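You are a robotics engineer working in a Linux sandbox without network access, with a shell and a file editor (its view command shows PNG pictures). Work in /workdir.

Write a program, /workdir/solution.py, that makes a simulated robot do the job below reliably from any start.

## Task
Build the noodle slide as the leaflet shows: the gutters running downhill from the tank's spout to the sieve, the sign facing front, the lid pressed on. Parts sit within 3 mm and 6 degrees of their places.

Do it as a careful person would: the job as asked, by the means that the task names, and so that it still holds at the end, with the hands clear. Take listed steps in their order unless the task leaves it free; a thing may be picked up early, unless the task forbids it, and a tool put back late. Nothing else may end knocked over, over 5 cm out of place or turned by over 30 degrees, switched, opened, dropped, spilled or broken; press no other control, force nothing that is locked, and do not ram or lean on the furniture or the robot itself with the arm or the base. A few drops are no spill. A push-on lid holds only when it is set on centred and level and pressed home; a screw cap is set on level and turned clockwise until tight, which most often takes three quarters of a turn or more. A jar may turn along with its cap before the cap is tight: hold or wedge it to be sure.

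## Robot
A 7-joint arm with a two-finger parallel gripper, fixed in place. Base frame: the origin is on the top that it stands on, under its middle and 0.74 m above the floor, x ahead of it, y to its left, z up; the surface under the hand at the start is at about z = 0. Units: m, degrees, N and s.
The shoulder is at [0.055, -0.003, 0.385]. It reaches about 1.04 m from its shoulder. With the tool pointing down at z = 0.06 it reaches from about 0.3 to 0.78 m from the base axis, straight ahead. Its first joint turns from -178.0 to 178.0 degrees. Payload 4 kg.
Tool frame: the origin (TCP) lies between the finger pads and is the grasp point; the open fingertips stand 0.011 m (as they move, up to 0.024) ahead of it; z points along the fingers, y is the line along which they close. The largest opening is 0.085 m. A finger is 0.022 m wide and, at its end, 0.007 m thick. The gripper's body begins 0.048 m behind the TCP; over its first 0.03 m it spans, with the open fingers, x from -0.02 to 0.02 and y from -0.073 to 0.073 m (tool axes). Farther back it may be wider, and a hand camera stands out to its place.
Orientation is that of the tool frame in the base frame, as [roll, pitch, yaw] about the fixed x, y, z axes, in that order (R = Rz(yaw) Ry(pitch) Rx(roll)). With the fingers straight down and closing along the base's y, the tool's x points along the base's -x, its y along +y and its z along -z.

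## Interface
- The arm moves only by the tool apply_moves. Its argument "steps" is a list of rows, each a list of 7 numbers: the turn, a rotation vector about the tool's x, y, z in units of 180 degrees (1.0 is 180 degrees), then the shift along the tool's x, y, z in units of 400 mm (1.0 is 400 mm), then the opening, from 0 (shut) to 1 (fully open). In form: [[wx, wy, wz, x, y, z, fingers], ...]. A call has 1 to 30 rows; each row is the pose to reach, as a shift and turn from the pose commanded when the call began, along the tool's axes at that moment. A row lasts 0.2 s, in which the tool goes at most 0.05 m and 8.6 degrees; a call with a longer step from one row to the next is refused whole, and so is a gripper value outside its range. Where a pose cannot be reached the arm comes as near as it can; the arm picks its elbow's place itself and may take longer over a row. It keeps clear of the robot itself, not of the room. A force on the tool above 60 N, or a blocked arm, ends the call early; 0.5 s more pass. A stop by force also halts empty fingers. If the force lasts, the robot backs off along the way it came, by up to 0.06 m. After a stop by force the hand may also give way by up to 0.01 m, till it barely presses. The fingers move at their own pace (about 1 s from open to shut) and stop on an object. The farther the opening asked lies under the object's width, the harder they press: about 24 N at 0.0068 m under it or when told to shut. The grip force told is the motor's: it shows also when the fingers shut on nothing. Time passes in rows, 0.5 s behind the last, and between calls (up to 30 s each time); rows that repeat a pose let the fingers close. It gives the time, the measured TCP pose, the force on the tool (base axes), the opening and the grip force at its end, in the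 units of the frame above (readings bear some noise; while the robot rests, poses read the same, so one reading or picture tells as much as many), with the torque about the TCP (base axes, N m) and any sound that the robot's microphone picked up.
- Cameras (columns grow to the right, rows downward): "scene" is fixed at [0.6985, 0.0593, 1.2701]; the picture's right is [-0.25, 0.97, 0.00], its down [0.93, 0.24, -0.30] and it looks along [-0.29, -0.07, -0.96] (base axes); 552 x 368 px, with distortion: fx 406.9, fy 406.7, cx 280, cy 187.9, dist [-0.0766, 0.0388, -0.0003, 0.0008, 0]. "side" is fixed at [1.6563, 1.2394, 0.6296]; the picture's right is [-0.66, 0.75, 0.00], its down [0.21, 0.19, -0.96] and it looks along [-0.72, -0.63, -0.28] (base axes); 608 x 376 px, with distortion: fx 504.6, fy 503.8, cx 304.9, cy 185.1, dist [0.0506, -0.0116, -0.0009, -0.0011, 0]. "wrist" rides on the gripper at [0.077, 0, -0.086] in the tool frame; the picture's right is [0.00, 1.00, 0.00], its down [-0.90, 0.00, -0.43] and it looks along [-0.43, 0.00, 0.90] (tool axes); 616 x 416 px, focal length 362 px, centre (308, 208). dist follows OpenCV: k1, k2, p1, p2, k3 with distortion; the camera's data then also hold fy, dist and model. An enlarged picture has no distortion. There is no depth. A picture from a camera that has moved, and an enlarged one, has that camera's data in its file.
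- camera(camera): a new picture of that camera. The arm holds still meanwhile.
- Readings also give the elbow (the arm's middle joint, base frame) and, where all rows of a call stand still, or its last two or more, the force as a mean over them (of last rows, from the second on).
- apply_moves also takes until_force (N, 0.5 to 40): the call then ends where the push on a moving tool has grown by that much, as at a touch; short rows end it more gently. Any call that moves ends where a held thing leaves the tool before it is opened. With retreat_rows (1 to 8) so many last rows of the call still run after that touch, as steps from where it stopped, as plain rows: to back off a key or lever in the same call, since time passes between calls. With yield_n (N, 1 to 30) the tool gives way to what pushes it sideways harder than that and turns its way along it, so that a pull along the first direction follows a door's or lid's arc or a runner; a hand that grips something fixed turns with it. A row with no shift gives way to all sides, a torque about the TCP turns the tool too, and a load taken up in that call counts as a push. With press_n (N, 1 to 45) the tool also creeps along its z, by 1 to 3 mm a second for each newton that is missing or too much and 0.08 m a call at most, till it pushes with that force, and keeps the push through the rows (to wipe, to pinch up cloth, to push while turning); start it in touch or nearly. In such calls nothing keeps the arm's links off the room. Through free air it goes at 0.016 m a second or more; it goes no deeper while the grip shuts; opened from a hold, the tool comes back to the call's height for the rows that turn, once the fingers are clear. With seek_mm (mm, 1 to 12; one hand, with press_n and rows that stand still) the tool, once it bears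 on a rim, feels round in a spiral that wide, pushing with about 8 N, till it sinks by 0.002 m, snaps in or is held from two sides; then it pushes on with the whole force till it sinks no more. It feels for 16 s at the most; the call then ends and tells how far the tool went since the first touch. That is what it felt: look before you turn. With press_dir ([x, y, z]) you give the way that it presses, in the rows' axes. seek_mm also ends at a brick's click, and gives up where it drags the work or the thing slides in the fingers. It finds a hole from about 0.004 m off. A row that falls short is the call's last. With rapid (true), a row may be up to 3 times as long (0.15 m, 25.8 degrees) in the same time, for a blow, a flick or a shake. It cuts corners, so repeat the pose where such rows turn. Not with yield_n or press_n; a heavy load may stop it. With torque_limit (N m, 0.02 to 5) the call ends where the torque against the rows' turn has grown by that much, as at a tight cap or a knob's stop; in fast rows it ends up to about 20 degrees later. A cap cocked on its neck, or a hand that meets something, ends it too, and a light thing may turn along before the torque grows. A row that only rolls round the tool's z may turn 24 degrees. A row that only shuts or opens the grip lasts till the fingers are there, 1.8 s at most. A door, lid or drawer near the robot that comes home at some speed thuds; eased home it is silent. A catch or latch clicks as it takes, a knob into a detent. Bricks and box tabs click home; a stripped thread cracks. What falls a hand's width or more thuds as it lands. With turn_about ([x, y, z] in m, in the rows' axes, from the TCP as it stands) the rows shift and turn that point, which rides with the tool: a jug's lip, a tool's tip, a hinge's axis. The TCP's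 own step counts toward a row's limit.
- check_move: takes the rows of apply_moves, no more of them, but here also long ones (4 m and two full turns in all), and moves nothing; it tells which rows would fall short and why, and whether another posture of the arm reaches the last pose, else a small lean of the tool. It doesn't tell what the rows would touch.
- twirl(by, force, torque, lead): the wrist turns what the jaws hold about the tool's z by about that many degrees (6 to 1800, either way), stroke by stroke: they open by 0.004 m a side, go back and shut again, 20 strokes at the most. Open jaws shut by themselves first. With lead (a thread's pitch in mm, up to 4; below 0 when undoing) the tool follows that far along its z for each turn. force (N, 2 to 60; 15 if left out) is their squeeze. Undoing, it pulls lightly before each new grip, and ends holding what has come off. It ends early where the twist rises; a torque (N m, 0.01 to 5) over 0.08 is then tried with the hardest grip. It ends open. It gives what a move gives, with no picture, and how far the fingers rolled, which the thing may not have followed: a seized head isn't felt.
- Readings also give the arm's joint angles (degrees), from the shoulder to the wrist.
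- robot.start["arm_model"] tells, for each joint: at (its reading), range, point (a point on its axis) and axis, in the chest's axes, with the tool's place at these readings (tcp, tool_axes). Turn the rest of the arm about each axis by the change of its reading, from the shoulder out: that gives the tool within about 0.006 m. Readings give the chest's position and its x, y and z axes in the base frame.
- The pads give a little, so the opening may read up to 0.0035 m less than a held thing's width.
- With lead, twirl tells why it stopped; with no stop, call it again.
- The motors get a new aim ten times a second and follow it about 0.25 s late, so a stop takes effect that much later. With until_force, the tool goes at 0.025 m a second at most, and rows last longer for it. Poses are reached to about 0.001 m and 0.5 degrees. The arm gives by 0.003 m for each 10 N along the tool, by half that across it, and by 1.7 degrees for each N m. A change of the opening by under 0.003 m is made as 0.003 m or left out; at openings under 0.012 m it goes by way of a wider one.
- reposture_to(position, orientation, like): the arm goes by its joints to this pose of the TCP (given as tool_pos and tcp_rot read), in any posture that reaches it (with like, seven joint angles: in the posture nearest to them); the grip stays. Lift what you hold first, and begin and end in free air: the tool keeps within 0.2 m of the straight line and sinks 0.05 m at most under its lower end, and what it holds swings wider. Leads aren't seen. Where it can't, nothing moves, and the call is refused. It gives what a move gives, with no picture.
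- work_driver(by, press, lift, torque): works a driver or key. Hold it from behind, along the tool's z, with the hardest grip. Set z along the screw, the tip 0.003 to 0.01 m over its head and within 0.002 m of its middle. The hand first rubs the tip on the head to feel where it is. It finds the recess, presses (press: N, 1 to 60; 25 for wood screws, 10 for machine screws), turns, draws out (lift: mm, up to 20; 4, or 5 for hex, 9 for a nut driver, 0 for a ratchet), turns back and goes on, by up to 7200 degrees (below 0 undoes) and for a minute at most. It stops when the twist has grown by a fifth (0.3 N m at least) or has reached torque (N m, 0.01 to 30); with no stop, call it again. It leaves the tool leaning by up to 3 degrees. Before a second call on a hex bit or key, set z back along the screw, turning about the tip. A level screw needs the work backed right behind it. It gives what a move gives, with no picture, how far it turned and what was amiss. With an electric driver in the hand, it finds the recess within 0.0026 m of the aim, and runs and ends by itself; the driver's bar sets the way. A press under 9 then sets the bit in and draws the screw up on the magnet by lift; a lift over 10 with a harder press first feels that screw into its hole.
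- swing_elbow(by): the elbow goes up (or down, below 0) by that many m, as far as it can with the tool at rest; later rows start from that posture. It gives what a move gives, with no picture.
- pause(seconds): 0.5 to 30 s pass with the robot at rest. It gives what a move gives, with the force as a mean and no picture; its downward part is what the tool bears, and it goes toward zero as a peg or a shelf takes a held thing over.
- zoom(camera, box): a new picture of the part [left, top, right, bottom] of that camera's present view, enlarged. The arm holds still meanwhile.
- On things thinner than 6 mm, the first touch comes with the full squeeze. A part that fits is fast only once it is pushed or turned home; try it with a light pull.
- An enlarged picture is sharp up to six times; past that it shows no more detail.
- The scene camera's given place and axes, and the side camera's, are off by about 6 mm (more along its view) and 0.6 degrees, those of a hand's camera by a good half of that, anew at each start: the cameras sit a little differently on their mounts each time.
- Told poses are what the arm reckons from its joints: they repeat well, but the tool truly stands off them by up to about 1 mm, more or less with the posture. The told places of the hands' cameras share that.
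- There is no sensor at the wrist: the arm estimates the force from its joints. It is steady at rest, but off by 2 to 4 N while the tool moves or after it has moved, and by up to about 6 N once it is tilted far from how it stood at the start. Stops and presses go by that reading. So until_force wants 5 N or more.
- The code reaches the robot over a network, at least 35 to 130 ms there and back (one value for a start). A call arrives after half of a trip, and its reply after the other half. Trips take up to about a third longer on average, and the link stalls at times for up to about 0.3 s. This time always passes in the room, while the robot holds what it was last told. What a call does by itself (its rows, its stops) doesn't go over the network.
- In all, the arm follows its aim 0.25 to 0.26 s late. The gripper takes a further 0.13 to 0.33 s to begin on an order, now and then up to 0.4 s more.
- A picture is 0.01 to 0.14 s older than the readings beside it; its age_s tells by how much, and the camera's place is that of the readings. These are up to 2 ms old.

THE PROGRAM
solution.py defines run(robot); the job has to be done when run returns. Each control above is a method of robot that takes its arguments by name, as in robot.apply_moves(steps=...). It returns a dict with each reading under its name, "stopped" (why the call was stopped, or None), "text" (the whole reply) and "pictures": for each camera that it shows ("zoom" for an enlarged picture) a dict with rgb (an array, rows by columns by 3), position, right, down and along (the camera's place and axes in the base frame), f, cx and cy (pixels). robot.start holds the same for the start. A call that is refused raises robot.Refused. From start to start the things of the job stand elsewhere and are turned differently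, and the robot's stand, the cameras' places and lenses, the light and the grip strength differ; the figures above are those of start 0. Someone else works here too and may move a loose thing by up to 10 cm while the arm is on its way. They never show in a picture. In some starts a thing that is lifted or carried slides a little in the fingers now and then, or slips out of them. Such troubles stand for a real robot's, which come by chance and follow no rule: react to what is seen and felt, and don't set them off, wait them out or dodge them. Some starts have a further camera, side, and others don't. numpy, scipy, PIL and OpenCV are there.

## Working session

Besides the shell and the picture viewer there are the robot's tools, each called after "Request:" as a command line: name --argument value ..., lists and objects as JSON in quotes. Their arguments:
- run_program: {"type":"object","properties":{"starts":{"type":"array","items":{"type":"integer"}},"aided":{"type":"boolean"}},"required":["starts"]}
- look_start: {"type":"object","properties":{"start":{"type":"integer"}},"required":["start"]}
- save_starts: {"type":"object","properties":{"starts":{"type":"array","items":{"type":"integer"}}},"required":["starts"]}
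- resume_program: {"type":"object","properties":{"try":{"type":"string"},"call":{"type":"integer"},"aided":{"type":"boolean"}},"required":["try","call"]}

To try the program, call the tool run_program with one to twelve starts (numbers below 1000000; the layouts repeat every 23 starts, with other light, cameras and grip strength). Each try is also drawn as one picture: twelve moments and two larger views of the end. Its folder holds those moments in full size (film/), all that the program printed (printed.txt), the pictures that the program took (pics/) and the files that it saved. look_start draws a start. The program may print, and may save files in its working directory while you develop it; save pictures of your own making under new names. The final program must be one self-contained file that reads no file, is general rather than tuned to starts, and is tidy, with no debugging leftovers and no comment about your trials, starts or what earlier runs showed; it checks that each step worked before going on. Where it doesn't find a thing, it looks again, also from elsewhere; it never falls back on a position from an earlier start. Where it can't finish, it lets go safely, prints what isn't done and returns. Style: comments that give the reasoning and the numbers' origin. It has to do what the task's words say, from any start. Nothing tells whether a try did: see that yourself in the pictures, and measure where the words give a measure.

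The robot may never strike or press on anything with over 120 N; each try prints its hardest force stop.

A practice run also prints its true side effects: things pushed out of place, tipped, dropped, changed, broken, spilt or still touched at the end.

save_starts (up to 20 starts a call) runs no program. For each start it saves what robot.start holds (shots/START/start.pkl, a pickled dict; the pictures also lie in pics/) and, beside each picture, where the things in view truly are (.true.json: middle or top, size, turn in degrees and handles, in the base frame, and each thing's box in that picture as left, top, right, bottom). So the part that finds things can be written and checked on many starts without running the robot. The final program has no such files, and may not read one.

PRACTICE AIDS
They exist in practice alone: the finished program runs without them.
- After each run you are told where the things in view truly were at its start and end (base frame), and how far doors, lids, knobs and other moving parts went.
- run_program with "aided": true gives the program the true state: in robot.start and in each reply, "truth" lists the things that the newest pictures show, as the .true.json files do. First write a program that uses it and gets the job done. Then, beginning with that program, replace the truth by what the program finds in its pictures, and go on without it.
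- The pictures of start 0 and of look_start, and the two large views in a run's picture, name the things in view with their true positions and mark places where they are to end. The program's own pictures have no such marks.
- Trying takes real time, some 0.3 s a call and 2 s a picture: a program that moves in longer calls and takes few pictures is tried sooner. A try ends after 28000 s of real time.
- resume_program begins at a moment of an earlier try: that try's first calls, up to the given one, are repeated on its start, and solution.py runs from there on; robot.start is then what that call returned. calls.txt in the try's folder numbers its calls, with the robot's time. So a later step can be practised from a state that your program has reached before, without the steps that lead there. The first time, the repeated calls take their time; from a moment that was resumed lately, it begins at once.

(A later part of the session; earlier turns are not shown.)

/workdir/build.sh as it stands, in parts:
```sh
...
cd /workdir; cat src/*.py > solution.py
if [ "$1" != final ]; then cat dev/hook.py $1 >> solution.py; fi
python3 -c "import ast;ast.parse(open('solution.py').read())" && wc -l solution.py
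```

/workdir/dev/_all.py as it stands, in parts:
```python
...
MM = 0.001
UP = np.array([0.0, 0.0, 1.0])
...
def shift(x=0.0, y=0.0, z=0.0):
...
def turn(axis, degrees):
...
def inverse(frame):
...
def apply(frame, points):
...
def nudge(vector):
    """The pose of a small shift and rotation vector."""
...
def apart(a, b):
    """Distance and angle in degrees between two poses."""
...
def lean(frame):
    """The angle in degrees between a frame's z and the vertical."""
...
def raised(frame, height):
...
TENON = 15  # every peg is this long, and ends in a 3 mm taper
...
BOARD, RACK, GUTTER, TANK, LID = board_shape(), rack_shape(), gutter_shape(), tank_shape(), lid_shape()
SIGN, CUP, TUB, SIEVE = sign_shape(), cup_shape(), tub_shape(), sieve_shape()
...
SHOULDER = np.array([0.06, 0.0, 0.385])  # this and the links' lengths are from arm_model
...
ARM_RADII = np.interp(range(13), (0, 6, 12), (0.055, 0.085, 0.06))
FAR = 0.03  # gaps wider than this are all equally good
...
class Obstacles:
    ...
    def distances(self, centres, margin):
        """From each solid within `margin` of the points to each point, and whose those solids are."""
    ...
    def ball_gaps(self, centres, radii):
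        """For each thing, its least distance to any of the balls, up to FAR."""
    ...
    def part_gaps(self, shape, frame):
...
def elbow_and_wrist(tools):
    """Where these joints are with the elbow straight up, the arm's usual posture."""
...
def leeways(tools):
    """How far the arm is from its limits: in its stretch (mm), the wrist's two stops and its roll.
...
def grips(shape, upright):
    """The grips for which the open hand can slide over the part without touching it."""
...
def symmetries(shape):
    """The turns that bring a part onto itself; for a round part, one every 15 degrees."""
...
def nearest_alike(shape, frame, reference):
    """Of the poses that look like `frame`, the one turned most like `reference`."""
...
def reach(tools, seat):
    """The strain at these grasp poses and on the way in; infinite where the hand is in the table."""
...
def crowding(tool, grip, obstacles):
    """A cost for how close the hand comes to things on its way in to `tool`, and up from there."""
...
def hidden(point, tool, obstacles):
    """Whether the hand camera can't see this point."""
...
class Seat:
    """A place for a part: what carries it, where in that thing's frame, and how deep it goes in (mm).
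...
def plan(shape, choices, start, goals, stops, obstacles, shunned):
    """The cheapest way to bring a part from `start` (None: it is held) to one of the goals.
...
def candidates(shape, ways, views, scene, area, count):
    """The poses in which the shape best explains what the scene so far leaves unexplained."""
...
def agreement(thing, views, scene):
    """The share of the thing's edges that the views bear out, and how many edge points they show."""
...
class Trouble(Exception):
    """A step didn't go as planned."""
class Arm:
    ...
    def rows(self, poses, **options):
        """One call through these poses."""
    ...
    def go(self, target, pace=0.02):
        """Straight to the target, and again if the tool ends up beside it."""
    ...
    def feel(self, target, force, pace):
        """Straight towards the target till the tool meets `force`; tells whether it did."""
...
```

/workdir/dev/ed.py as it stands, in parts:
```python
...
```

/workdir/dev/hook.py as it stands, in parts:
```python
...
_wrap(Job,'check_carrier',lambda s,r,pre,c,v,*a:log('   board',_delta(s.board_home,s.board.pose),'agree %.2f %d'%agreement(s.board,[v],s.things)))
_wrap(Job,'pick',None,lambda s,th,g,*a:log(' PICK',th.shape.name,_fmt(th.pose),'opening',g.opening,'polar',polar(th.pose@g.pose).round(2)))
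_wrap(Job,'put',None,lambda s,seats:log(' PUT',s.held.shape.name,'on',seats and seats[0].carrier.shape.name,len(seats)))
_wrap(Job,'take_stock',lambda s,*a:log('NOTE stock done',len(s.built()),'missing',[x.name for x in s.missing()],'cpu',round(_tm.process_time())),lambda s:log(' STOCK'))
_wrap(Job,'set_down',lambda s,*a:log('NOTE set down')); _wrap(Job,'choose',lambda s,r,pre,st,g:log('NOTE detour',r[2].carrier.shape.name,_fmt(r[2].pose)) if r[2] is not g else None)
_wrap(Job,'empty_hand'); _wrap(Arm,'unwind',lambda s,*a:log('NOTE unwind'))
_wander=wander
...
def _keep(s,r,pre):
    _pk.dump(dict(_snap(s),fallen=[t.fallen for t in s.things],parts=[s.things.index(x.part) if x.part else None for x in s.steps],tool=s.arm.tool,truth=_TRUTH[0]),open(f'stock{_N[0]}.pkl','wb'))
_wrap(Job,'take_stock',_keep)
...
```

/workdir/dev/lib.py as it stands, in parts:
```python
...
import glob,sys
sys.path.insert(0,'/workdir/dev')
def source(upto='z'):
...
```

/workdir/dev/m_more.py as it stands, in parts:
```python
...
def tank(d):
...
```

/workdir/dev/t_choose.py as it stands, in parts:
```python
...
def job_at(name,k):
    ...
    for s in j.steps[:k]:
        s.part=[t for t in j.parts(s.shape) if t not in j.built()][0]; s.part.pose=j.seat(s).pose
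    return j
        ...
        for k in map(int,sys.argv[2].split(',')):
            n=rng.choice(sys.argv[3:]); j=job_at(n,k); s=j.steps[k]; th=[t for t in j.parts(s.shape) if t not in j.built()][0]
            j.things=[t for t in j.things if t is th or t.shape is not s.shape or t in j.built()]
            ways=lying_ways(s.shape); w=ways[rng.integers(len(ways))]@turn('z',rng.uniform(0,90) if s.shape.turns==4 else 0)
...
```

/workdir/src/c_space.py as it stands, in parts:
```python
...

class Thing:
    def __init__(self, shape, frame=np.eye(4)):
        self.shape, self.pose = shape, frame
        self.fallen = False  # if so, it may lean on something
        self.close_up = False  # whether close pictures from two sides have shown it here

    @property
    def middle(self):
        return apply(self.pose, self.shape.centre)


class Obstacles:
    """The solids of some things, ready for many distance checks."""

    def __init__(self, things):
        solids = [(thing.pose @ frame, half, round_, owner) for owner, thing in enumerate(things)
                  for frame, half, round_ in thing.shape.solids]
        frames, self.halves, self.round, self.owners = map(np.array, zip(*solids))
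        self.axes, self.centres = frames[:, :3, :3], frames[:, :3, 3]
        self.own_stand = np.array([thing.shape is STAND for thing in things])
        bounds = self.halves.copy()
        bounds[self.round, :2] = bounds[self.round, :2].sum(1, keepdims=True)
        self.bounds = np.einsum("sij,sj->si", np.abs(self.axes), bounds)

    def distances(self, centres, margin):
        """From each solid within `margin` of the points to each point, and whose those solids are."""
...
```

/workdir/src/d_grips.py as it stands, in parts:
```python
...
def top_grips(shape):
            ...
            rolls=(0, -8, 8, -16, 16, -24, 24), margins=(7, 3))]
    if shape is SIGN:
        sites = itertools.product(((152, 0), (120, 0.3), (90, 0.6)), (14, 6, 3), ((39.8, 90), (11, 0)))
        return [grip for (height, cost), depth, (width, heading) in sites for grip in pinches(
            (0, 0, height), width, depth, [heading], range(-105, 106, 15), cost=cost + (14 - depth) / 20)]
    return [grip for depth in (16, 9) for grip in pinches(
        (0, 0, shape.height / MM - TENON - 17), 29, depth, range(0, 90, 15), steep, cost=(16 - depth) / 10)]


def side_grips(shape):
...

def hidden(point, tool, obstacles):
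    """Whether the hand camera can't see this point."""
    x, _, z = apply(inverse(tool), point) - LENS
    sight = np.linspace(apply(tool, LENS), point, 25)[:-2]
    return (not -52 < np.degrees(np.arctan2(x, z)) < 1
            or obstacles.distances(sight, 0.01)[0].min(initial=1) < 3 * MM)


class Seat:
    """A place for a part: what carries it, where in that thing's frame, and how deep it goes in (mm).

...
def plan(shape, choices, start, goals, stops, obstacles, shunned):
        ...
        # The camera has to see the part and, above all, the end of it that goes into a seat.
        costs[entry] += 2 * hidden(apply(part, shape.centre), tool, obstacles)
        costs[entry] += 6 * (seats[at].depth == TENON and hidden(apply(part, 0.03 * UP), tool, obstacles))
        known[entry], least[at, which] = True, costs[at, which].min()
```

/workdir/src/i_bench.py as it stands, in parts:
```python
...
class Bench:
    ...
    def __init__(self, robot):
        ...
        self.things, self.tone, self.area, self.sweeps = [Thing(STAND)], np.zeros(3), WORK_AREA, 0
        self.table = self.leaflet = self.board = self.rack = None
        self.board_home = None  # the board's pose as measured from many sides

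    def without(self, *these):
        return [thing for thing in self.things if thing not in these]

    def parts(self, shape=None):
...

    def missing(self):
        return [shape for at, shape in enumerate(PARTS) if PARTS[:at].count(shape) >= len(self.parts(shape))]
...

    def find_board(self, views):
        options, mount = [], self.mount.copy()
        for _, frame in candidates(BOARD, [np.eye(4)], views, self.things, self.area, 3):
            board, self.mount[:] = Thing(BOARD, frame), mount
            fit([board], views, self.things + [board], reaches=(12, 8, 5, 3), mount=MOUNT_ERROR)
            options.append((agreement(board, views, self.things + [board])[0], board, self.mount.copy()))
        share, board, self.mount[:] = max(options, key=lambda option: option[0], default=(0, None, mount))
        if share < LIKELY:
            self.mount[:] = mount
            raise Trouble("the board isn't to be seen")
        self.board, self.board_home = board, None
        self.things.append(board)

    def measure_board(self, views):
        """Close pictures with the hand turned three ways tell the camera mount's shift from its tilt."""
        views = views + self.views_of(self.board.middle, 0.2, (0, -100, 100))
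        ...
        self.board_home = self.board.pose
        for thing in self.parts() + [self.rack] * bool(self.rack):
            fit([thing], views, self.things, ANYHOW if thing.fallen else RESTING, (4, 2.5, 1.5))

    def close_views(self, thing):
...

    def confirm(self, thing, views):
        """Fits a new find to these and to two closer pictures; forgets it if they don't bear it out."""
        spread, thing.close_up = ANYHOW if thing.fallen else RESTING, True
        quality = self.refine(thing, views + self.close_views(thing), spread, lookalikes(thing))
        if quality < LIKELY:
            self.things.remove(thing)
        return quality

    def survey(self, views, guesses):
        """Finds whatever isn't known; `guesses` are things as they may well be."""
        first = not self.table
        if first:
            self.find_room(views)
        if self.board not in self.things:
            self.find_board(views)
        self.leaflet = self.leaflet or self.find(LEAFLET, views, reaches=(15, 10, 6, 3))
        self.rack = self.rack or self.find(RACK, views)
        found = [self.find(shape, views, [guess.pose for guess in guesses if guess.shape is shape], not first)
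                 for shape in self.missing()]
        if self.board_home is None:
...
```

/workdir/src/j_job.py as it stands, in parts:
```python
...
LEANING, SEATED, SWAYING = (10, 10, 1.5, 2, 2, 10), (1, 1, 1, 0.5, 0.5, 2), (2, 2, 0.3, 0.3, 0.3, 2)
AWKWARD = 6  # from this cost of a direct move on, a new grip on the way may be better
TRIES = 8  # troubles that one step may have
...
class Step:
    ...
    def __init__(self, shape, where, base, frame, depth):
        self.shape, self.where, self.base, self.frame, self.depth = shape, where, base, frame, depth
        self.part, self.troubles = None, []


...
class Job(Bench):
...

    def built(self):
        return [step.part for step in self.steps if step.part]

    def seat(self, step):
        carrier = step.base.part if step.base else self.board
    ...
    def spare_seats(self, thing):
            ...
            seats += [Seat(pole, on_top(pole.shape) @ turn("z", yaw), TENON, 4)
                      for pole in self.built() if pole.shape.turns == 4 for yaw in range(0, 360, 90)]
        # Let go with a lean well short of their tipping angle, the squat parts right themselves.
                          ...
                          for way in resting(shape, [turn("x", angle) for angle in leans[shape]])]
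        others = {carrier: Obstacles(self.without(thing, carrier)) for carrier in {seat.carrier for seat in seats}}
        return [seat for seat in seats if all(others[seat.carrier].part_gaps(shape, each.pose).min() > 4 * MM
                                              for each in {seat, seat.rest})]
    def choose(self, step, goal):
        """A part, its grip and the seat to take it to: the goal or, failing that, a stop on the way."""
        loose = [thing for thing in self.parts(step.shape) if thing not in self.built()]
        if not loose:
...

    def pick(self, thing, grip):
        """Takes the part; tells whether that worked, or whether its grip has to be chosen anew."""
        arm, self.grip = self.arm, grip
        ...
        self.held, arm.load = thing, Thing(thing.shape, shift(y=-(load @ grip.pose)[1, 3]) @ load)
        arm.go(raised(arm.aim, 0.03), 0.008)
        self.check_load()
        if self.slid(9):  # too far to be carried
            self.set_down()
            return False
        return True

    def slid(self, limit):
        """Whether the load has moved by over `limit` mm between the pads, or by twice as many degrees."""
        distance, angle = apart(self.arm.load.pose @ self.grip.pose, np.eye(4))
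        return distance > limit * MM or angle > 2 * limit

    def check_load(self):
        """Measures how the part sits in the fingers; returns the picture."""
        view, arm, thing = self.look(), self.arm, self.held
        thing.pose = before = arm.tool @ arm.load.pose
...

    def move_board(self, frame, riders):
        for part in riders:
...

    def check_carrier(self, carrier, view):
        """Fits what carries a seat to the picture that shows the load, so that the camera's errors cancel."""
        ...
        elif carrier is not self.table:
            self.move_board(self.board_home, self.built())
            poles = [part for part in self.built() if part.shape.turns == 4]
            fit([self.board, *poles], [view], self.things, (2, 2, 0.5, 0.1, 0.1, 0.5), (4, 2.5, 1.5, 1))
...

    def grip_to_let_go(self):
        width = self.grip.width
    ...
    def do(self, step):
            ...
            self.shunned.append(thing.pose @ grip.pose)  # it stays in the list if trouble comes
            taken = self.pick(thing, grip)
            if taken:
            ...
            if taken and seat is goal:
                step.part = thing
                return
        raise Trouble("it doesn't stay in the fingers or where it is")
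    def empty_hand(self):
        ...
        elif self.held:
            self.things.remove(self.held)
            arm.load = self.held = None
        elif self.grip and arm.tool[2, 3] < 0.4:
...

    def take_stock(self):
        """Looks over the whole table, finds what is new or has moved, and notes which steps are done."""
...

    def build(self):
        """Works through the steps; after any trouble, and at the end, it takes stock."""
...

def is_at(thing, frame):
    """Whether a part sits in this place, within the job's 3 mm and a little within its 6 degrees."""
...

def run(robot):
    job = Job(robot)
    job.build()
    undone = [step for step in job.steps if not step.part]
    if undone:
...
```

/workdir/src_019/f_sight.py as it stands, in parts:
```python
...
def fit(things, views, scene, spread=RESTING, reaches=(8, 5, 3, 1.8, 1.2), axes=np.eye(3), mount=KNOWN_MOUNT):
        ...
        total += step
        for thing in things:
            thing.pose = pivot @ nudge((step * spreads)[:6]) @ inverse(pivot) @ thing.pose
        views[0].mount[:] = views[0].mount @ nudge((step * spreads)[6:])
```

```bash
cd /workdir; export OMP_NUM_THREADS=1 OPENBLAS_NUM_THREADS=1; cat > /tmp/e5.py <<'EOF'
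import sys; sys.path.insert(0,'/workdir/dev')
from ed import *
cut('src/c_space.py','class Thing:','class Obstacles','''class Thing:
    """A shape with a pose. A part that is built in has a carrier, and moves with that."""

    def __init__(self, shape, frame=np.eye(4)):
        self.shape, self.frame, self.carrier = shape, frame, None
        self.fallen = False  # if so, it may lean on something
        self.close_up = False  # whether close pictures from two sides have shown it here

    @property
    def pose(self):
        return self.carrier.pose @ self.frame if self.carrier else self.frame

    @pose.setter
    def pose(self, frame):
        self.frame = inverse(self.carrier.pose) @ frame if self.carrier else frame

    @property
    def middle(self):
        return apply(self.pose, self.shape.centre)

    def moves_with(self, other):
        return self is other or bool(self.carrier) and self.carrier.moves_with(other)


''')
sub('src/f_sight.py','''        for thing in things:
            thing.pose = pivot @ nudge((step * spreads)[:6]) @ inverse(pivot) @ thing.pose
''','''        for thing, frame in [(thing, thing.pose) for thing in things]:
            thing.pose = pivot @ nudge((step * spreads)[:6]) @ inverse(pivot) @ frame
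''')
sub('src/i_bench.py','''        return [thing for thing in self.things if thing not in these]
''','''        return [thing for thing in self.things if not any(map(thing.moves_with, these))]

    def forget(self, *these):
        self.things = self.without(*these)
''')
sub('src/i_bench.py','self.table = self.leaflet = self.board = self.rack = None\n        self.board_home = None ','self.table = self.leaflet = self.rack = None\n        self.board, self.board_home = Thing(BOARD), None ')
cut('src/i_bench.py','    def find_board','    def measure_board','''    def find_board(self, views):
        options, mount, scene = [], self.mount.copy(), self.without(self.board)
        for _, frame in candidates(BOARD, [np.eye(4)], views, scene, self.area, 3):
            board, self.mount[:] = Thing(BOARD, frame), mount
            fit([board], views, scene + [board], reaches=(12, 8, 5, 3), mount=MOUNT_ERROR)
            options.append((agreement(board, views, scene + [board])[0], board.pose, self.mount.copy()))
        share, frame, self.mount[:] = max(options, key=lambda option: option[0], default=(0, None, mount))
        if share < LIKELY:
            self.mount[:] = mount
            raise Trouble("the board isn't to be seen")
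        self.board.pose, self.board_home = frame, None
        if self.board not in self.things:
            self.things.append(self.board)

''')
sub('src/i_bench.py','''        for thing in self.parts() + [self.rack] * bool(self.rack):
            fit([thing], views, self.things, ANYHOW if thing.fallen else RESTING, (4, 2.5, 1.5))
''','''        for thing in self.loose() + [self.rack] * bool(self.rack):
            fit([thing], views, self.things, ANYHOW if thing.fallen else RESTING, (4, 2.5, 1.5))
''')
sub('src/i_bench.py','''    def missing(self):''','''    def loose(self, shape=None):
        return [thing for thing in self.parts(shape) if not thing.carrier]

    def missing(self):''')
cut('src/i_bench.py','    def confirm(','        self.leaflet = self.leaflet or','''    def confirm(self, thing, views):
        """Fits a new find to these and to two closer pictures; forgets it if they don't bear it out."""
        spread, thing.close_up = ANYHOW if thing.fallen else RESTING, True
        if self.refine(thing, views + self.close_views(thing), spread, lookalikes(thing)) < LIKELY:
            self.forget(thing)

    def survey(self, views, guesses):
        """Finds whatever has moved or isn't known; `guesses` are things as they may well be."""
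        first = not self.table
        if first:
            self.find_room(views)
        if self.board not in self.things or agreement(self.board, views, self.things)[0] < LIKELY:
            self.find_board(views)
        shown = {thing: agreement(thing, views, self.things) for thing in self.loose()}
        gone = [thing for thing, (share, count) in shown.items() if share < LIKELY and count > 30]
        self.forget(*gone)
''')
sub('src/i_bench.py','''        found = [self.find(shape, views, [guess.pose for guess in guesses if guess.shape is shape], not first)
''','''        found = [self.find(shape, views, [guess.pose for guess in gone + guesses if guess.shape is shape], not first)
''')

J='src/j_job.py'
sub(J,'''        self.part, self.troubles = None, []
''','''        self.part, self.troubles, self.straightened = None, [], 0
        self.seen = False  # whether the last look over the table showed it in place

    def finish(self, part, carrier):
        self.part, self.seen = part, True
        part.carrier, part.frame, part.fallen = carrier, self.frame, False
''')
cut(J,'    def built(self):','    def seat(','''    def built_poles(self):
        return [step.part for step in self.steps if step.part and step.shape.turns == 4]

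''')
sub(J,'for pole in self.built() if pole.shape.turns == 4 for yaw','for pole in self.built_poles() for yaw')
sub(J,'''        others = {carrier: Obstacles(self.without(thing, carrier)) for carrier in {seat.carrier for seat in seats}}
''','''        others = {carrier: Obstacles([other for other in self.without(thing) if other is not carrier])
                  for carrier in {seat.carrier for seat in seats}}
''')
sub(J,'loose = [thing for thing in self.parts(step.shape) if thing not in self.built()]','loose = self.loose(step.shape)')
sub(J,'''            self.things.remove(thing)
            raise Trouble("it isn't where it was")''','''            self.forget(thing)
            raise Trouble("it isn't where it was")''')
sub(J,'''    def pick(self, thing, grip):
        """Takes the part; tells whether that worked, or whether its grip has to be chosen anew."""''','''    def grasp(self, thing, grip):
        """Shuts the fingers on the part; tells whether it did, or whether the grip has to be chosen anew."""''')
sub(J,'''        arm.go(raised(arm.aim, 0.03), 0.008)
        self.check_load()
''','''        return True

    def lift(self):
        """Lifts the part, a standing one along its axis; tells whether it is held well enough to be carried."""
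        way = self.held.pose[:3, 2] if lean(self.held.pose) < 15 else UP
        if self.arm.feel(shift(*0.03 * way) @ self.arm.aim, 25, 0.005):
            self.release()
            raise Trouble("it is stuck")
        self.check_load()
''')
sub(J,'taken = self.pick(thing, grip)','taken = self.grasp(thing, grip) and self.lift()')
cut(J,'    def move_board','    def check_carrier','')
cut(J,'            self.move_board(self.board_home, self.built())\n            poles','    def grip_to_let_go','''            self.board.pose = self.board_home
            fit([self.board, *self.built_poles()], [view], self.things, BOARD_PLAY, (4, 2.5, 1.5, 1))
            share, count = agreement(self.board, [view], self.things)
            if share < 0.2 and count > 100:
                raise Trouble("the board has moved")
            if carrier.shape is TANK:  # it may sway a little on its tall pole
                carrier.frame = next(step.frame for step in self.steps if step.part is carrier)
                if self.refine(carrier, [view], SWAYING) < LIKELY:
                    raise Trouble("the tank isn't in its place")

''')
sub(J,'AWKWARD = 6','BOARD_PLAY = (2, 2, 0.5, 0.1, 0.1, 0.5)\nAWKWARD = 6')
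sub(J,'                step.part = thing\n','                step.finish(thing, goal.carrier)\n')
sub(J,'            self.things.remove(self.held)\n','            self.forget(self.held)\n')
cut(J,'    def take_stock','    def build(','''    def straighten(self, step):
        """A pole that has been pushed can stay wedged at a lean: the part on it serves as a handle."""
        arm, thing, seat = self.arm, step.part, self.seat(step)
        step.straightened += 1
        way = plan(thing.shape, grips(thing.shape, True), thing.pose, [seat], [],
                   Obstacles(self.without(seat.carrier)), self.shunned)
        if way and self.grasp(thing, way[1]):
            tool = seat.pose @ inverse(arm.load.pose)
            arm.feel(raised(tool, 0.002), 20, 0.002)
            arm.feel(raised(tool, -0.012), 14, 0.002)
            self.release()

    def recheck(self, step, views):
        """Looks whether a built part is still in its seat. It counts as built till it is seen elsewhere."""
        part, seat = step.part, self.seat(step).pose
        quality = self.refine(part, views, SWAYING)
        if quality < SURE or not is_at(part, seat):
            part.pose, foot = seat, step.base.part.pose if step.base else seat
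            leans = [foot @ turn("x", x) @ turn("y", y) @ inverse(foot) @ seat
                     for x, y in itertools.product((-4, -2, 0, 2, 4), repeat=2)]
            views = views + self.close_views(part)
            quality = self.refine(part, views, SWAYING, leans, LEANING)
        if quality < SURE:
            things, self.things = self.things, self.without(part)
            other, self.things = self.find(part.shape, views, anyhow=True), things
            if other:
                views = views + self.close_views(other)
                quality = self.refine(part, views, SWAYING, lookalikes(other), ANYHOW)
        step.seen = quality > LIKELY and is_at(part, seat)
        if step.seen or quality < (LIKELY + SURE) / 2:
            part.frame = step.frame
        elif part.carrier.shape.turns == 4 and is_at(part, seat, 35, 12) and step.straightened < 2:
            self.straighten(step)
            raise Trouble(f"the {step.shape.name} {step.where} sat askew")
        else:
            step.part, part.frame, part.carrier = None, part.pose, None
            part.fallen = part.close_up = True

    def take_stock(self):
        """Looks over the whole table, finds what is new or has moved, and notes which steps are done."""
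        views = self.sweep()
        if self.board_home is not None:
            self.board.pose = self.board_home
        for step in self.steps:
            step.seen, step.part = False, step.part if step.part in self.things else None
            if step.part:
                step.part.frame = step.frame
        self.survey(views, [Thing(step.shape, seat.pose) for step in self.steps if (seat := self.seat(step))])
        # From the top down, as a part in its place vouches for what carries it; the lid goes by the tank.
        for step in [*self.steps[-2::-1], self.steps[-1]]:
            if step.part in self.things and self.seat(step) and not step.seen:
                self.recheck(step, views)
            if step.seen and step.base:
                step.base.seen = True
        for step in self.steps:
            seat = self.seat(step)
            fast = seat and (step.shape is not LID or self.arm.snapped)  # a loose lid looks much the same
            for part in self.loose(step.shape):
                if fast and not step.part and is_at(part, seat.pose):
                    step.finish(part, seat.carrier)
        if all(step.part for step in self.steps) and not all(step.seen for step in self.steps):
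            raise Trouble("it isn't to be seen in its place")

''')
cut(J,'def is_at(','def run(','''def is_at(thing, frame, mm=3, degrees=5):
    """Whether a part sits in this place, within the job's 3 mm and a little within its 6 degrees."""
    step = inverse(frame) @ nearest_alike(thing.shape, thing.pose, frame)
    # A pole's turn hardly shows, and its square peg settles that anyway.
    angle = lean(step) if thing.shape.turns == 4 else apart(step, np.eye(4))[1]
    return np.linalg.norm(apply(step, thing.shape.centre) - thing.shape.centre) < mm * MM and angle < degrees


''')
sub(J,'undone = [step for step in job.steps if not step.part]','undone = [step for step in job.steps if not (step.part and step.seen)]')
sub('dev/hook.py',"_wrap(Job,'pick'","_wrap(Job,'grasp'")
sub('dev/hook.py',"len(s.built())","sum(bool(x.part) for x in s.steps)")
sub('dev/hook.py',"_wrap(Job,'empty_hand');","_wrap(Job,'recheck',lambda s,r,pre,st,v:None if st.seen else log('NOTE recheck',st.shape.name,st.where,'kept' if st.part else 'LOOSE')); _wrap(Job,'straighten',None,lambda s,st:log('NOTE straighten',st.shape.name)); _wrap(Job,'lift'); _wrap(Job,'empty_hand');")
sub('dev/hook.py',"parts=[s.things.index(x.part) if x.part else None for x in s.steps]","parts=[s.things.index(x.part) if x.part in s.things else None for x in s.steps]",5)
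sub('dev/t_choose.py',"s.part=[t for t in j.parts(s.shape) if t not in j.built()][0]; s.part.pose=j.seat(s).pose","s.finish(j.loose(s.shape)[0],j.seat(s).carrier)")
sub('dev/t_choose.py',"th=[t for t in j.parts(s.shape) if t not in j.built()][0]","th=j.loose(s.shape)[0]")
sub('dev/t_choose.py',"or t in j.built()]","or t.carrier]")
EOF
python /tmp/e5.py; grep -n "built()" src/*.py dev/*.py | grep -v _all; ./build.sh; cd dev; python t_choose.py sign 017_start1 017_start2 017_start3 018_start0 018_start4 018_start5
```

```text
2019 solution.py
017_start1 board/0 w40 15>15 c0.5 (1s) | lid tank/0 w18 0>0 c0.6 (1s)
017_start2 table/92 w40 13>12 c6.7 W2:2 W3:1 -> rack/0 w40 17>75 c5.5 W3:1 -> board/0 w40 15>15 c0.5 (9s) | lid tank/0 w18 0>0 c0.7 (1s)
017_start3 table/92 w40 2>2 c6.5 -> rack/0 w40 17>75 c5.6 W3:2 -> board/0 w40 15>15 c9.3 (13s) | lid tank/0 w18 0>0 c0.7 (0s)
018_start0 rack/0 w40 32>60 c8.3 W3:1 -> board/0 w40 15>15 c0.5 (1s) | lid tank/0 w18 0>0 c0.7 (1s)
018_start4 rack/0 w11 0>90 c12.4 W3:1 -> board/0 w40 15>15 c0.6 (3s) | lid tank/0 w18 0>0 c0.7 (1s)
018_start5 NONE (12s) | lid tank/0 w18 0>0 c0.7 (0s)
```

```bash
cd /workdir/dev; export OMP_NUM_THREADS=1 OPENBLAS_NUM_THREADS=1; cat > t_dbg.py <<'EOF'
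from t_choose import *
def table(j,th,seat,top=8):
    O=Obstacles(j.without(th)); T=j.without(th); rows=[]
    G=grips(th.shape,False); holds=symmetries(th.shape)@np.array([g.pose for g in G])[:,None]
    R=reach(seat.pose@holds,seat)
    for i,k in zip(*np.nonzero(np.isfinite(R))):
        tool=seat.pose@holds[i,k]; c=crowding(tool,G[i],O)
        el,wr=elbow_and_wrist(tool); links=np.r_[np.linspace(wr,el,7),np.linspace(el,SHOULDER,9)[1:-2]]
        ag=np.where(O.own_stand,FAR,O.ball_gaps(links,ARM_RADII)); hg=O.part_gaps(G[i].hand,tool)
        h=hidden(apply(seat.pose@symmetries(th.shape)[k],0.03*UP),tool,O)
        rows.append((R[i,k]+min(c,50)+6*h*(seat.depth>0),R[i,k],c,h,G[i].width,round(180-lean(tool)),leeways(tool).round(),T[ag.argmin()].shape.name,round(ag.min()*1e3),T[hg.argmin()].shape.name,round(hg.min()*1e3)))
    rows.sort(key=lambda r:r[0]); print(len(rows),'finite',sum(np.isfinite(r[2]) for r in rows))
    for r in rows[:top]: print('  %.1f reach %.1f crowd %.1f'%r[:3],*r[3:])
for n in sys.argv[1:]:
    j=job_at(n,16); s=j.steps[16]; th=j.loose(SIGN)[0]; print(n,'sign at',th.middle.round(3),'goal',j.seat(s).pose[:3,3].round(3))
    table(j,th,Seat(Thing(SIGN),th.pose),4); table(j,th,j.seat(s))
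EOF
python t_dbg.py 017_start3 018_start5
```

```text
017_start3 sign at [0.186 0.584 0.009] goal [0.38  0.024 0.011]
54 finite 30
  1.2 reach 0.1 crowd 1.0 True 39.8 2 [108.  65.  49. 157.] table 30 table 6
  1.2 reach 0.1 crowd 1.0 True 39.8 2 [108.  65.  49. 157.] table 30 table 6
  1.5 reach 0.1 crowd 1.4 True 39.8 2 [ 78.  59.  55. 157.] table 30 table 5
  1.5 reach 0.1 crowd 1.4 True 39.8 2 [ 78.  59.  55. 157.] table 30 table 5
388 finite 8
  9.3 reach 7.3 crowd 2.1 False 39.8 15 [  6. 110.   3. 104.] table 30 gutter 2
  9.3 reach 7.3 crowd 2.1 False 39.8 15 [  6. 110.   3. 104.] table 30 gutter 2
  12.6 reach 12.6 crowd 0.0 False 39.8 15 [  6. 110.   3.   2.] table 30 gutter 20
  12.6 reach 12.6 crowd 0.0 False 39.8 15 [  6. 110.   3.   2.] table 30 gutter 20
  12.7 reach 12.7 crowd 0.0 False 39.8 15 [  5. 110.   2.   2.] table 30 gutter 18
  12.7 reach 12.7 crowd 0.0 False 39.8 15 [  5. 110.   2.   2.] table 30 gutter 18
  14.5 reach 14.5 crowd 0.0 False 39.8 15 [  5. 111.   0.   2.] table 30 gutter 16
  14.5 reach 14.5 crowd 0.0 False 39.8 15 [  5. 111.   0.   2.] table 30 gutter 16
018_start5 sign at [-0.005  0.498  0.009] goal [0.33  0.06  0.011]
94 finite 32
  1.4 reach 0.4 crowd 1.1 True 39.8 2 [218.  85.  29.  85.] table 30 table 6
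  1.4 reach 0.4 crowd 1.1 True 39.8 2 [218.  85.  29.  85.] table 30 table 6
  1.5 reach 0.4 crowd 1.1 False 39.8 2 [218.  85.  29.  67.] table 30 table 6
  1.5 reach 0.4 crowd 1.1 False 39.8 2 [218.  85.  29.  67.] table 30 table 6
366 finite 0
  50.3 reach 0.3 crowd inf False 11 0 [43. 92. 22. 93.] table 30 gutter -14
  50.3 reach 0.3 crowd inf False 11 0 [43. 92. 22. 93.] table 30 gutter -13
  50.3 reach 0.3 crowd inf False 11 0 [46. 90. 24. 93.] table 30 gutter -10
  50.3 reach 0.3 crowd inf False 11 0 [46. 90. 24. 93.] table 30 gutter -9
  50.3 reach 0.3 crowd inf False 11 0 [47. 90. 24. 93.] table 30 gutter -10
  50.3 reach 0.3 crowd inf False 11 0 [47. 90. 24. 93.] table 30 gutter -9
  50.4 reach 0.4 crowd inf False 11 0 [47. 90. 24. 63.] table 30 gutter -10
  50.4 reach 0.4 crowd inf False 11 0 [47. 90. 24. 63.] table 30 gutter -9
```

```bash
cd /workdir; export OMP_NUM_THREADS=1 OPENBLAS_NUM_THREADS=1; cat > /tmp/e6.py <<'EOF'
import sys; sys.path.insert(0,'/workdir/dev')
from ed import *
cut('src/d_grips.py','    if shape is SIGN:\n        sites','    return [grip for depth in (16, 9)','''    if shape is SIGN:
        # It stands close beside the highest gutter; held by its very top, the hand stays above that.
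        tops = [grip for depth in (11, 7, 3) for grip in pinches(
            (0, 0, 165), 39.8, depth, [90], range(-24, 25, 4), cost=(11 - depth) / 10)]
        sites = itertools.product(((152, 0), (120, 0.3), (90, 0.6)), (14, 6, 3), ((39.8, 90), (11, 0)))
        return tops + [grip for (height, cost), depth, (width, heading) in sites for grip in pinches(
            (0, 0, height), width, depth, [heading], range(-105, 106, 15), cost=cost + (14 - depth) / 20)]
''')
EOF
python /tmp/e6.py; cd dev; python t_dbg.py 017_start3 018_start5 017_start2 | cut -c1-120;  python t_choose.py sign 017_start1 017_start2 017_start3 018_start0 018_start4 018_start5
```

```text
017_start3 sign at [0.186 0.584 0.009] goal [0.38  0.024 0.011]
54 finite 30
  1.2 reach 0.1 crowd 1.0 True 39.8 2 [108.  65.  49. 157.] table 30 table 6
  1.2 reach 0.1 crowd 1.0 True 39.8 2 [108.  65.  49. 157.] table 30 table 6
  1.5 reach 0.1 crowd 1.4 True 39.8 2 [ 78.  59.  55. 157.] table 30 table 5
  1.5 reach 0.1 crowd 1.4 True 39.8 2 [ 78.  59.  55. 157.] table 30 table 5
466 finite 38
  5.4 reach 5.4 crowd 0.0 False 39.8 16 [  5. 108.   5. 116.] table 30 gutter 16
  5.4 reach 5.4 crowd 0.0 False 39.8 16 [  5. 108.   5. 116.] table 30 gutter 16
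  6.7 reach 6.5 crowd 0.2 False 39.8 16 [  5. 109.   4. 109.] table 30 gutter 12
  6.7 reach 6.5 crowd 0.2 False 39.8 16 [  5. 109.   4. 109.] table 30 gutter 12
  7.1 reach 0.9 crowd 0.2 True 39.8 12 [ 27. 102.  12. 143.] table 30 gutter 12
  7.1 reach 0.9 crowd 0.2 True 39.8 12 [ 27. 102.  12. 143.] table 30 gutter 12
  7.2 reach 0.3 crowd 0.9 True 39.8 8 [ 49.  95.  19. 152.] table 30 gutter 7
  7.2 reach 0.3 crowd 0.9 True 39.8 8 [ 49.  95.  19. 152.] table 30 gutter 7
018_start5 sign at [-0.005  0.498  0.009] goal [0.33  0.06  0.011]
94 finite 32
  1.4 reach 0.4 crowd 1.1 True 39.8 2 [218.  85.  29.  85.] table 30 table 6
  1.4 reach 0.4 crowd 1.1 True 39.8 2 [218.  85.  29.  85.] table 30 table 6
  1.5 reach 0.4 crowd 1.1 False 39.8 2 [218.  85.  29.  67.] table 30 table 6
  1.5 reach 0.4 crowd 1.1 False 39.8 2 [218.  85.  29.  67.] table 30 table 6
444 finite 18
  7.5 reach 7.3 crowd 0.2 False 39.8 8 [10. 99. 15.  6.] table 30 gutter 12
  7.5 reach 7.3 crowd 0.2 False 39.8 8 [10. 99. 15.  6.] table 30 gutter 12
  8.0 reach 0.2 crowd 1.8 True 39.8 4 [ 31.  93.  21. 149.] table 30 gutter 3
  8.0 reach 0.2 crowd 1.8 True 39.8 4 [ 31.  93.  21. 149.] table 30 gutter 3
  8.0 reach 7.5 crowd 0.5 False 39.8 8 [  9. 100.  14.   6.] table 30 gutter 9
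  8.0 reach 7.5 crowd 0.5 False 39.8 8 [  9. 100.  14.   6.] table 30 gutter 9
  8.1 reach 1.2 crowd 0.9 True 39.8 8 [ 10.  99.  15. 142.] table 30 gutter 7
  8.1 reach 1.2 crowd 0.9 True 39.8 8 [ 10.  99.  15. 142.] table 30 gutter 7
017_start2 sign at [-0.053  0.304  0.009] goal [ 0.282 -0.127  0.011]
214 finite 12
  1.8 reach 0.5 crowd 1.3 False 39.8 13 [136.  93.  20. 138.] table 30 table 5
  1.8 reach 0.5 crowd 1.3 False 39.8 13 [136.  93.  20. 138.] table 30 table 5
  2.5 reach 0.8 crowd 1.7 True 39.8 13 [111.  98.  15. 135.] wall 24 table 3
  2.5 reach 0.8 crowd 1.7 True 39.8 13 [111.  98.  15. 135.] wall 24 table 3
422 finite 110
  0.4 reach 0.4 crowd 0.0 False 39.8 12 [ 89.  73.  41. 152.] table 30 gutter 20
  0.4 reach 0.4 crowd 0.0 False 39.8 12 [ 89.  73.  41. 152.] table 30 gutter 20
  0.4 reach 0.4 crowd 0.0 False 39.8 12 [ 87.  74.  40. 152.] table 30 gutter 17
  0.4 reach 0.4 crowd 0.0 False 39.8 12 [ 87.  74.  40. 152.] table 30 gutter 17
  0.5 reach 0.3 crowd 0.2 False 39.8 8 [ 71.  78.  36. 150.] table 30 gutter 12
  0.5 reach 0.3 crowd 0.2 False 39.8 8 [ 71.  78.  36. 150.] table 30 gutter 12
  0.5 reach 0.5 crowd 0.0 False 39.8 15 [100.  72.  42. 152.] table 30 gutter 20
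  0.5 reach 0.5 crowd 0.0 False 39.8 15 [100.  72.  42. 152.] table 30 gutter 20
017_start1 board/0 w40 12>12 c0.5 (1s) | lid tank/0 w18 0>0 c0.6 (1s)
017_start2 table/92 w40 13>12 c6.7 W2:2 W3:1 -> rack/0 w40 17>75 c5.5 W3:1 -> board/0 w40 12>12 c0.5 (10s) | lid tank/0 w18 0>0 c0.7 (1s)
017_start3 table/92 w40 2>2 c6.5 -> rack/0 w40 17>75 c5.6 W3:2 -> board/0 w40 16>16 c5.4 (12s) | lid tank/0 w18 0>0 c0.7 (0s)
018_start0 rack/0 w40 32>60 c8.3 W3:1 -> board/0 w40 12>12 c0.5 (1s) | lid tank/0 w18 0>0 c0.7 (1s)
018_start4 rack/0 w11 0>90 c12.4 W3:1 -> board/0 w40 12>12 c0.6 (4s) | lid tank/0 w18 0>0 c0.7 (1s)
018_start5 table/92 w40 2>2 c6.4 -> rack/0 w40 17>75 c5.6 W3:2 -> board/0 w40 8>8 c7.5 (16s) | lid tank/0 w18 0>0 c0.7 (0s)
```

```bash
cd /workdir; export OMP_NUM_THREADS=1 OPENBLAS_NUM_THREADS=1; cat > /tmp/e7.py <<'EOF'
import sys; sys.path.insert(0,'/workdir/dev')
from ed import *
cut('src/d_grips.py','def hidden(','class Seat','''def hidden(point, tool, obstacles):
    """1 if the point is outside the hand camera's picture, 0.4 if it is behind something, else 0."""
    x, _, z = apply(inverse(tool), point) - LENS
    if not -52 < np.degrees(np.arctan2(x, z)) < 1:
        return 1.0
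    sight = np.linspace(apply(tool, LENS), point, 25)[:-2]
    return 0.4 * (obstacles.distances(sight, 0.01)[0].min(initial=1) < 3 * MM)


''')
sub('src/d_grips.py','costs[entry] += 2 * hidden(','costs[entry] += 3 * hidden(')
sub('src/d_grips.py','costs[entry] += 6 * (seats[at].depth == TENON and hidden(apply(part, 0.03 * UP), tool, obstacles))','costs[entry] += 6 * (seats[at].depth == TENON) * hidden(apply(part, 0.03 * UP), tool, obstacles)')
EOF
python /tmp/e7.py; ./build.sh; cd dev; python t_choose.py sign 017_start3 018_start5; cat odd.py
```

```text
2023 solution.py
017_start3 table/92 w40 2>2 c6.5 -> rack/0 w40 17>75 c5.5 W3:2 -> board/0 w40 8>8 c4.8 (12s) | lid tank/0 w18 0>0 c0.7 (1s)
018_start5 table/92 w40 2>2 c6.4 -> rack/0 w40 17>75 c5.6 W3:2 -> board/0 w40 4>4 c5.6 (12s) | lid tank/0 w18 0>0 c0.7 (1s)
import sys,glob,re,numpy as np
"""odd.py runprefix: only the unusual lines"""
for f in sorted(glob.glob(f'/workdir/runs/{sys.argv[1]}*')):
    print('==',f.split('/')[-1]); k=0; n=0; phase=''
    for l in open(f+'/log.txt').read().split('\n'):
        m=re.match(r'  #(\d+)',l)
        if m:
            n=int(m.group(1))
            if 'heard' in l or 'short' in l or 'left the' in l: print(f' {k} #{n}',phase,l.split(']')[-1][:110])
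            continue
        if l.startswith('STEP'): k+=1
        if l.startswith((' PICK',' PUT')): phase=l.split()[0]
        if l.startswith('Traceback'): break
        odd=l.startswith(('!!','NOTE'))
        m=re.match(r'   refine (.*) q=([-\d.]+) \[(.*?) \| (.*?)\](?:.*TRUE-err \[(.*?)\] yaw (\S+))?',l)
        if m and k:
            d=np.array(m.group(3).split(),float); r=np.array(m.group(4).split(),float); e=np.array((m.group(5) or '0').split(),float)
            odd=float(m.group(2))<.42 or np.abs(d).max()>3 or np.abs(r[:2]).max()>2 or np.abs(e).max()>2 or abs(float(m.group(6) or 0))>3
        m=re.match(r'   board \[(.*?) \| .*agree (\S+)',l)
        if m: odd=np.abs(np.array(m.group(1).split(),float)).max()>1.8 or float(m.group(2))<.45
        m=re.match(r'   feel (\w+) left \[(.*?) \|',l)
        if m: odd=(phase=='PICK')==(m.group(1)=='True') or (phase=='PUT' and not 9<float(m.group(2).split()[2])<15)
        if odd: print(f' {k} #{n}',phase,re.sub(r' +',' ',l).replace('refine ','').replace('TRUE-err','T').replace('-ring pole','p')[:150])
```

Request:
run_program --starts '[3,4,5,6]' --aided true

```text
start 3: the program ran to its end; ended at 1118 s after 587 calls; force stops 0; side effects: none; picture: runs/020_start3/film.png
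truly, at the start (base frame, m): slide board middle [0.363, -0.06, 0.016], turned -96.0 degrees; one ring bamboo pole middle [0.231, 0.588, 0.038], turned -88.0 degrees; two ring bamboo pole middle [0.034, 0.409, 0.058], turned 174.0 degrees; three ring bamboo pole middle [0.2, 0.33, 0.085], turned 90.0 degrees; four ring bamboo pole middle [0.14, 0.39, 0.105], turned 90.0 degrees; five ring bamboo pole middle [0.14, 0.27, 0.125], turned 90.0 degrees; six ring bamboo pole middle [0.14, 0.33, 0.145], turned 90.0 degrees; bamboo gutter middle [0.488, -0.416, 0.024], turned 105.0 degrees; bamboo gutter middle [0.39, -0.401, 0.024], turned 93.0 degrees; bamboo gutter middle [0.314, -0.426, 0.024], turned 94.0 degrees; bamboo gutter middle [0.231, -0.411, 0.024], turned 95.0 degrees; bamboo gutter middle [0.14, -0.385, 0.024], turned 90.0 degrees; wooden tub middle [0.328, 0.295, 0.018], turned 26.0 degrees; noodle sieve middle [0.294, 0.475, 0.018], turned 101.0 degrees; dipping cup middle [0.453, 0.341, 0.024], turned 137.0 degrees; dipping cup middle [0.4, 0.456, 0.024], turned -7.0 degrees
truly, at the end (base frame, m): slide board middle [0.363, -0.06, 0.016], turned -96.0 degrees; one ring bamboo pole middle [0.293, -0.012, 0.049], turned -96.0 degrees; two ring bamboo pole middle [0.277, -0.156, 0.069], turned 84.0 degrees; three ring bamboo pole middle [0.363, -0.226, 0.089], turned -7.0 degrees; four ring bamboo pole middle [0.433, -0.138, 0.109], turned -6.0 degrees; five ring bamboo pole middle [0.448, 0.006, 0.129], turned -6.0 degrees; six ring bamboo pole middle [0.461, 0.117, 0.149], turned -6.0 degrees; bamboo gutter middle [0.277, -0.157, 0.135], turned 83.0 degrees; bamboo gutter middle [0.433, -0.138, 0.215], turned -96.0 degrees; bamboo gutter middle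 [0.363, -0.226, 0.175], turned 174.0 degrees; bamboo gutter middle [0.293, -0.014, 0.095], turned 84.0 degrees; bamboo gutter middle [0.449, 0.007, 0.255], turned -96.0 degrees; wooden tub middle [0.316, 0.094, 0.044], turned 9.0 degrees; noodle sieve middle [0.316, 0.093, 0.058], turned 65.0 degrees; dipping cup middle [0.366, -0.055, 0.05], turned 87.0 degrees; dipping cup middle [0.356, -0.144, 0.05], turned -65.0 degrees
calls 587 cpu 134

start 4: the program ran to its end; ended at 1083 s after 603 calls; force stops 0; side effects: none; picture: runs/020_start4/film.png
truly, at the start (base frame, m): slide board middle [0.325, -0.049, 0.016], turned 101.0 degrees; one ring bamboo pole middle [0.034, 0.548, 0.038], turned 162.0 degrees; two ring bamboo pole middle [0.351, 0.544, 0.058], turned -40.0 degrees; three ring bamboo pole middle [0.2, 0.33, 0.085], turned 90.0 degrees; four ring bamboo pole middle [0.14, 0.39, 0.105], turned 90.0 degrees; five ring bamboo pole middle [0.14, 0.27, 0.125], turned 90.0 degrees; six ring bamboo pole middle [0.14, 0.33, 0.145], turned 90.0 degrees; bamboo gutter middle [0.495, -0.48, 0.024], turned -83.0 degrees; bamboo gutter middle [0.396, -0.424, 0.024], turned 83.0 degrees; bamboo gutter middle [0.308, -0.392, 0.024], turned 93.0 degrees; bamboo gutter middle [0.237, -0.397, 0.024], turned 88.0 degrees; bamboo gutter middle [0.166, -0.417, 0.024], turned -95.0 degrees; wooden tub middle [0.405, 0.267, 0.018], turned 93.0 degrees; noodle sieve middle [0.335, 0.412, 0.018], turned 112.0 degrees; dipping cup middle [0.531, 0.241, 0.024], turned 58.0 degrees; dipping cup middle [0.236, 0.542, 0.024], turned 28.0 degrees
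truly, at the end (base frame, m): slide board middle [0.325, -0.049, 0.016], turned 101.0 degrees; one ring bamboo pole middle [0.407, -0.075, 0.049], turned 11.0 degrees; two ring bamboo pole middle [0.379, 0.068, 0.069], turned -79.0 degrees; three ring bamboo pole middle [0.277, 0.109, 0.089], turned 101.0 degrees; four ring bamboo pole middle [0.236, 0.005, 0.109], turned 11.0 degrees; five ring bamboo pole middle [0.263, -0.138, 0.129], turned 11.0 degrees; six ring bamboo pole middle [0.284, -0.248, 0.149], turned 12.0 degrees; bamboo gutter middle [0.407, -0.074, 0.095], turned -79.0 degrees; bamboo gutter middle [0.379, 0.069, 0.135], turned -79.0 degrees; bamboo gutter middle [0.236, 0.004, 0.215], turned 101.0 degrees; bamboo gutter middle [0.263, -0.139, 0.255], turned 101.0 degrees; bamboo gutter middle [0.276, 0.109, 0.175], turned 11.0 degrees; wooden tub middle [0.415, -0.183, 0.044], turned 58.0 degrees; noodle sieve middle [0.415, -0.183, 0.058], turned 32.0 degrees; dipping cup middle [0.323, -0.055, 0.05], turned 19.0 degrees; dipping cup middle [0.306, 0.034, 0.05], turned -36.0 degrees
T 40 grasp it isn't where it was
calls 603 cpu 93

start 5: the program ran to its end; ended at 1451 s after 775 calls; force stops 0; side effects: none; picture: runs/020_start5/film.png
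truly, at the start (base frame, m): slide board middle [0.318, -0.025, 0.016], turned -93.0 degrees; one ring bamboo pole middle [0.133, 0.543, 0.038], turned -56.0 degrees; two ring bamboo pole middle [0.262, 0.358, 0.058], turned 97.0 degrees; three ring bamboo pole middle [0.2, 0.33, 0.085], turned 90.0 degrees; four ring bamboo pole middle [0.14, 0.39, 0.105], turned 90.0 degrees; five ring bamboo pole middle [0.14, 0.27, 0.125], turned 90.0 degrees; six ring bamboo pole middle [0.14, 0.33, 0.145], turned 90.0 degrees; bamboo gutter middle [0.472, -0.408, 0.024], turned 90.0 degrees; bamboo gutter middle [0.4, -0.402, 0.024], turned 82.0 degrees; bamboo gutter middle [0.324, -0.353, 0.024], turned 91.0 degrees; bamboo gutter middle [0.247, -0.45, 0.024], turned 81.0 degrees; bamboo gutter middle [0.161, -0.414, 0.024], turned 89.0 degrees; wooden tub middle [0.377, 0.302, 0.018], turned -44.0 degrees; noodle sieve middle [0.304, 0.489, 0.018], turned -163.0 degrees; dipping cup middle [0.452, 0.539, 0.024], turned -105.0 degrees; dipping cup middle [0.518, 0.347, 0.024], turned 32.0 degrees
truly, at the end (base frame, m): slide board middle [0.318, -0.025, 0.016], turned -93.0 degrees; one ring bamboo pole middle [0.244, 0.019, 0.049], turned -93.0 degrees; two ring bamboo pole middle [0.238, -0.126, 0.069], turned -3.0 degrees; three ring bamboo pole middle [0.328, -0.19, 0.089], turned -3.0 degrees; four ring bamboo pole middle [0.392, -0.098, 0.109], turned -3.0 degrees; five ring bamboo pole middle [0.399, 0.047, 0.129], turned -3.0 degrees; six ring bamboo pole middle [0.404, 0.158, 0.149], turned -3.0 degrees; bamboo gutter middle [0.392, -0.097, 0.215], turned -92.0 degrees; bamboo gutter middle [0.399, 0.047, 0.255], turned -93.0 degrees; bamboo gutter middle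 [0.329, -0.19, 0.175], turned 178.0 degrees; bamboo gutter middle [0.245, 0.018, 0.095], turned 87.0 degrees; bamboo gutter middle [0.238, -0.127, 0.135], turned 87.0 degrees; wooden tub middle [0.262, 0.126, 0.044], turned -49.0 degrees; noodle sieve middle [0.26, 0.126, 0.058], turned -179.0 degrees; dipping cup middle [0.316, -0.11, 0.05], turned -113.0 degrees; dipping cup middle [0.321, -0.019, 0.05], turned -14.0 degrees
T 298 grasp it isn't where it was
T 561 put the hand can't put it there as it holds 
T 659 put it has twisted in the fingers
calls 775 cpu 153

start 6: the program ran to its end; ended at 1030 s after 553 calls; force stops 0; side effects: none; picture: runs/020_start6/film.png
truly, at the start (base frame, m): slide board middle [0.31, -0.049, 0.016], turned 90.0 degrees; one ring bamboo pole middle [0.469, 0.262, 0.038], turned -12.0 degrees; two ring bamboo pole middle [0.059, 0.559, 0.058], turned 27.0 degrees; three ring bamboo pole middle [0.2, 0.33, 0.085], turned 90.0 degrees; four ring bamboo pole middle [0.14, 0.39, 0.105], turned 90.0 degrees; five ring bamboo pole middle [0.14, 0.27, 0.125], turned 90.0 degrees; six ring bamboo pole middle [0.14, 0.33, 0.145], turned 90.0 degrees; bamboo gutter middle [0.481, -0.453, 0.024], turned -83.0 degrees; bamboo gutter middle [0.406, -0.447, 0.024], turned 91.0 degrees; bamboo gutter middle [0.322, -0.414, 0.024], turned 93.0 degrees; bamboo gutter middle [0.228, -0.384, 0.024], turned 91.0 degrees; bamboo gutter middle [0.159, -0.487, 0.024], turned 94.0 degrees; wooden tub middle [0.347, 0.278, 0.018], turned 95.0 degrees; noodle sieve middle [0.383, 0.465, 0.018], turned 76.0 degrees; dipping cup middle [0.467, 0.33, 0.024], turned 130.0 degrees; dipping cup middle [0.527, 0.038, 0.024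], turned -82.0 degrees
truly, at the end (base frame, m): slide board middle [0.31, -0.049, 0.016], turned 90.0 degrees; one ring bamboo pole middle [0.386, -0.089, 0.049], turned -1.0 degrees; two ring bamboo pole middle [0.386, 0.056, 0.069], turned -90.0 degrees; three ring bamboo pole middle [0.293, 0.116, 0.089], turned 89.0 degrees; four ring bamboo pole middle [0.233, 0.021, 0.109], turned 0.0 degrees; five ring bamboo pole middle [0.233, -0.124, 0.129], turned 0.0 degrees; six ring bamboo pole middle [0.233, -0.236, 0.149], turned 0.0 degrees; bamboo gutter middle [0.292, 0.116, 0.175], turned 0.0 degrees; bamboo gutter middle [0.233, -0.125, 0.255], turned 90.0 degrees; bamboo gutter middle [0.233, 0.02, 0.215], turned 90.0 degrees; bamboo gutter middle [0.386, 0.057, 0.135], turned -90.0 degrees; bamboo gutter middle [0.386, -0.087, 0.095], turned -90.0 degrees; wooden tub middle [0.374, -0.197, 0.044], turned 2.0 degrees; noodle sieve middle [0.374, -0.197, 0.058], turned 12.0 degrees; dipping cup middle [0.308, 0.036, 0.05], turned 108.0 degrees; dipping cup middle [0.307, -0.054, 0.05], turned -100.0 degrees
T 363 grasp it isn't where it was
calls 553 cpu 89
```

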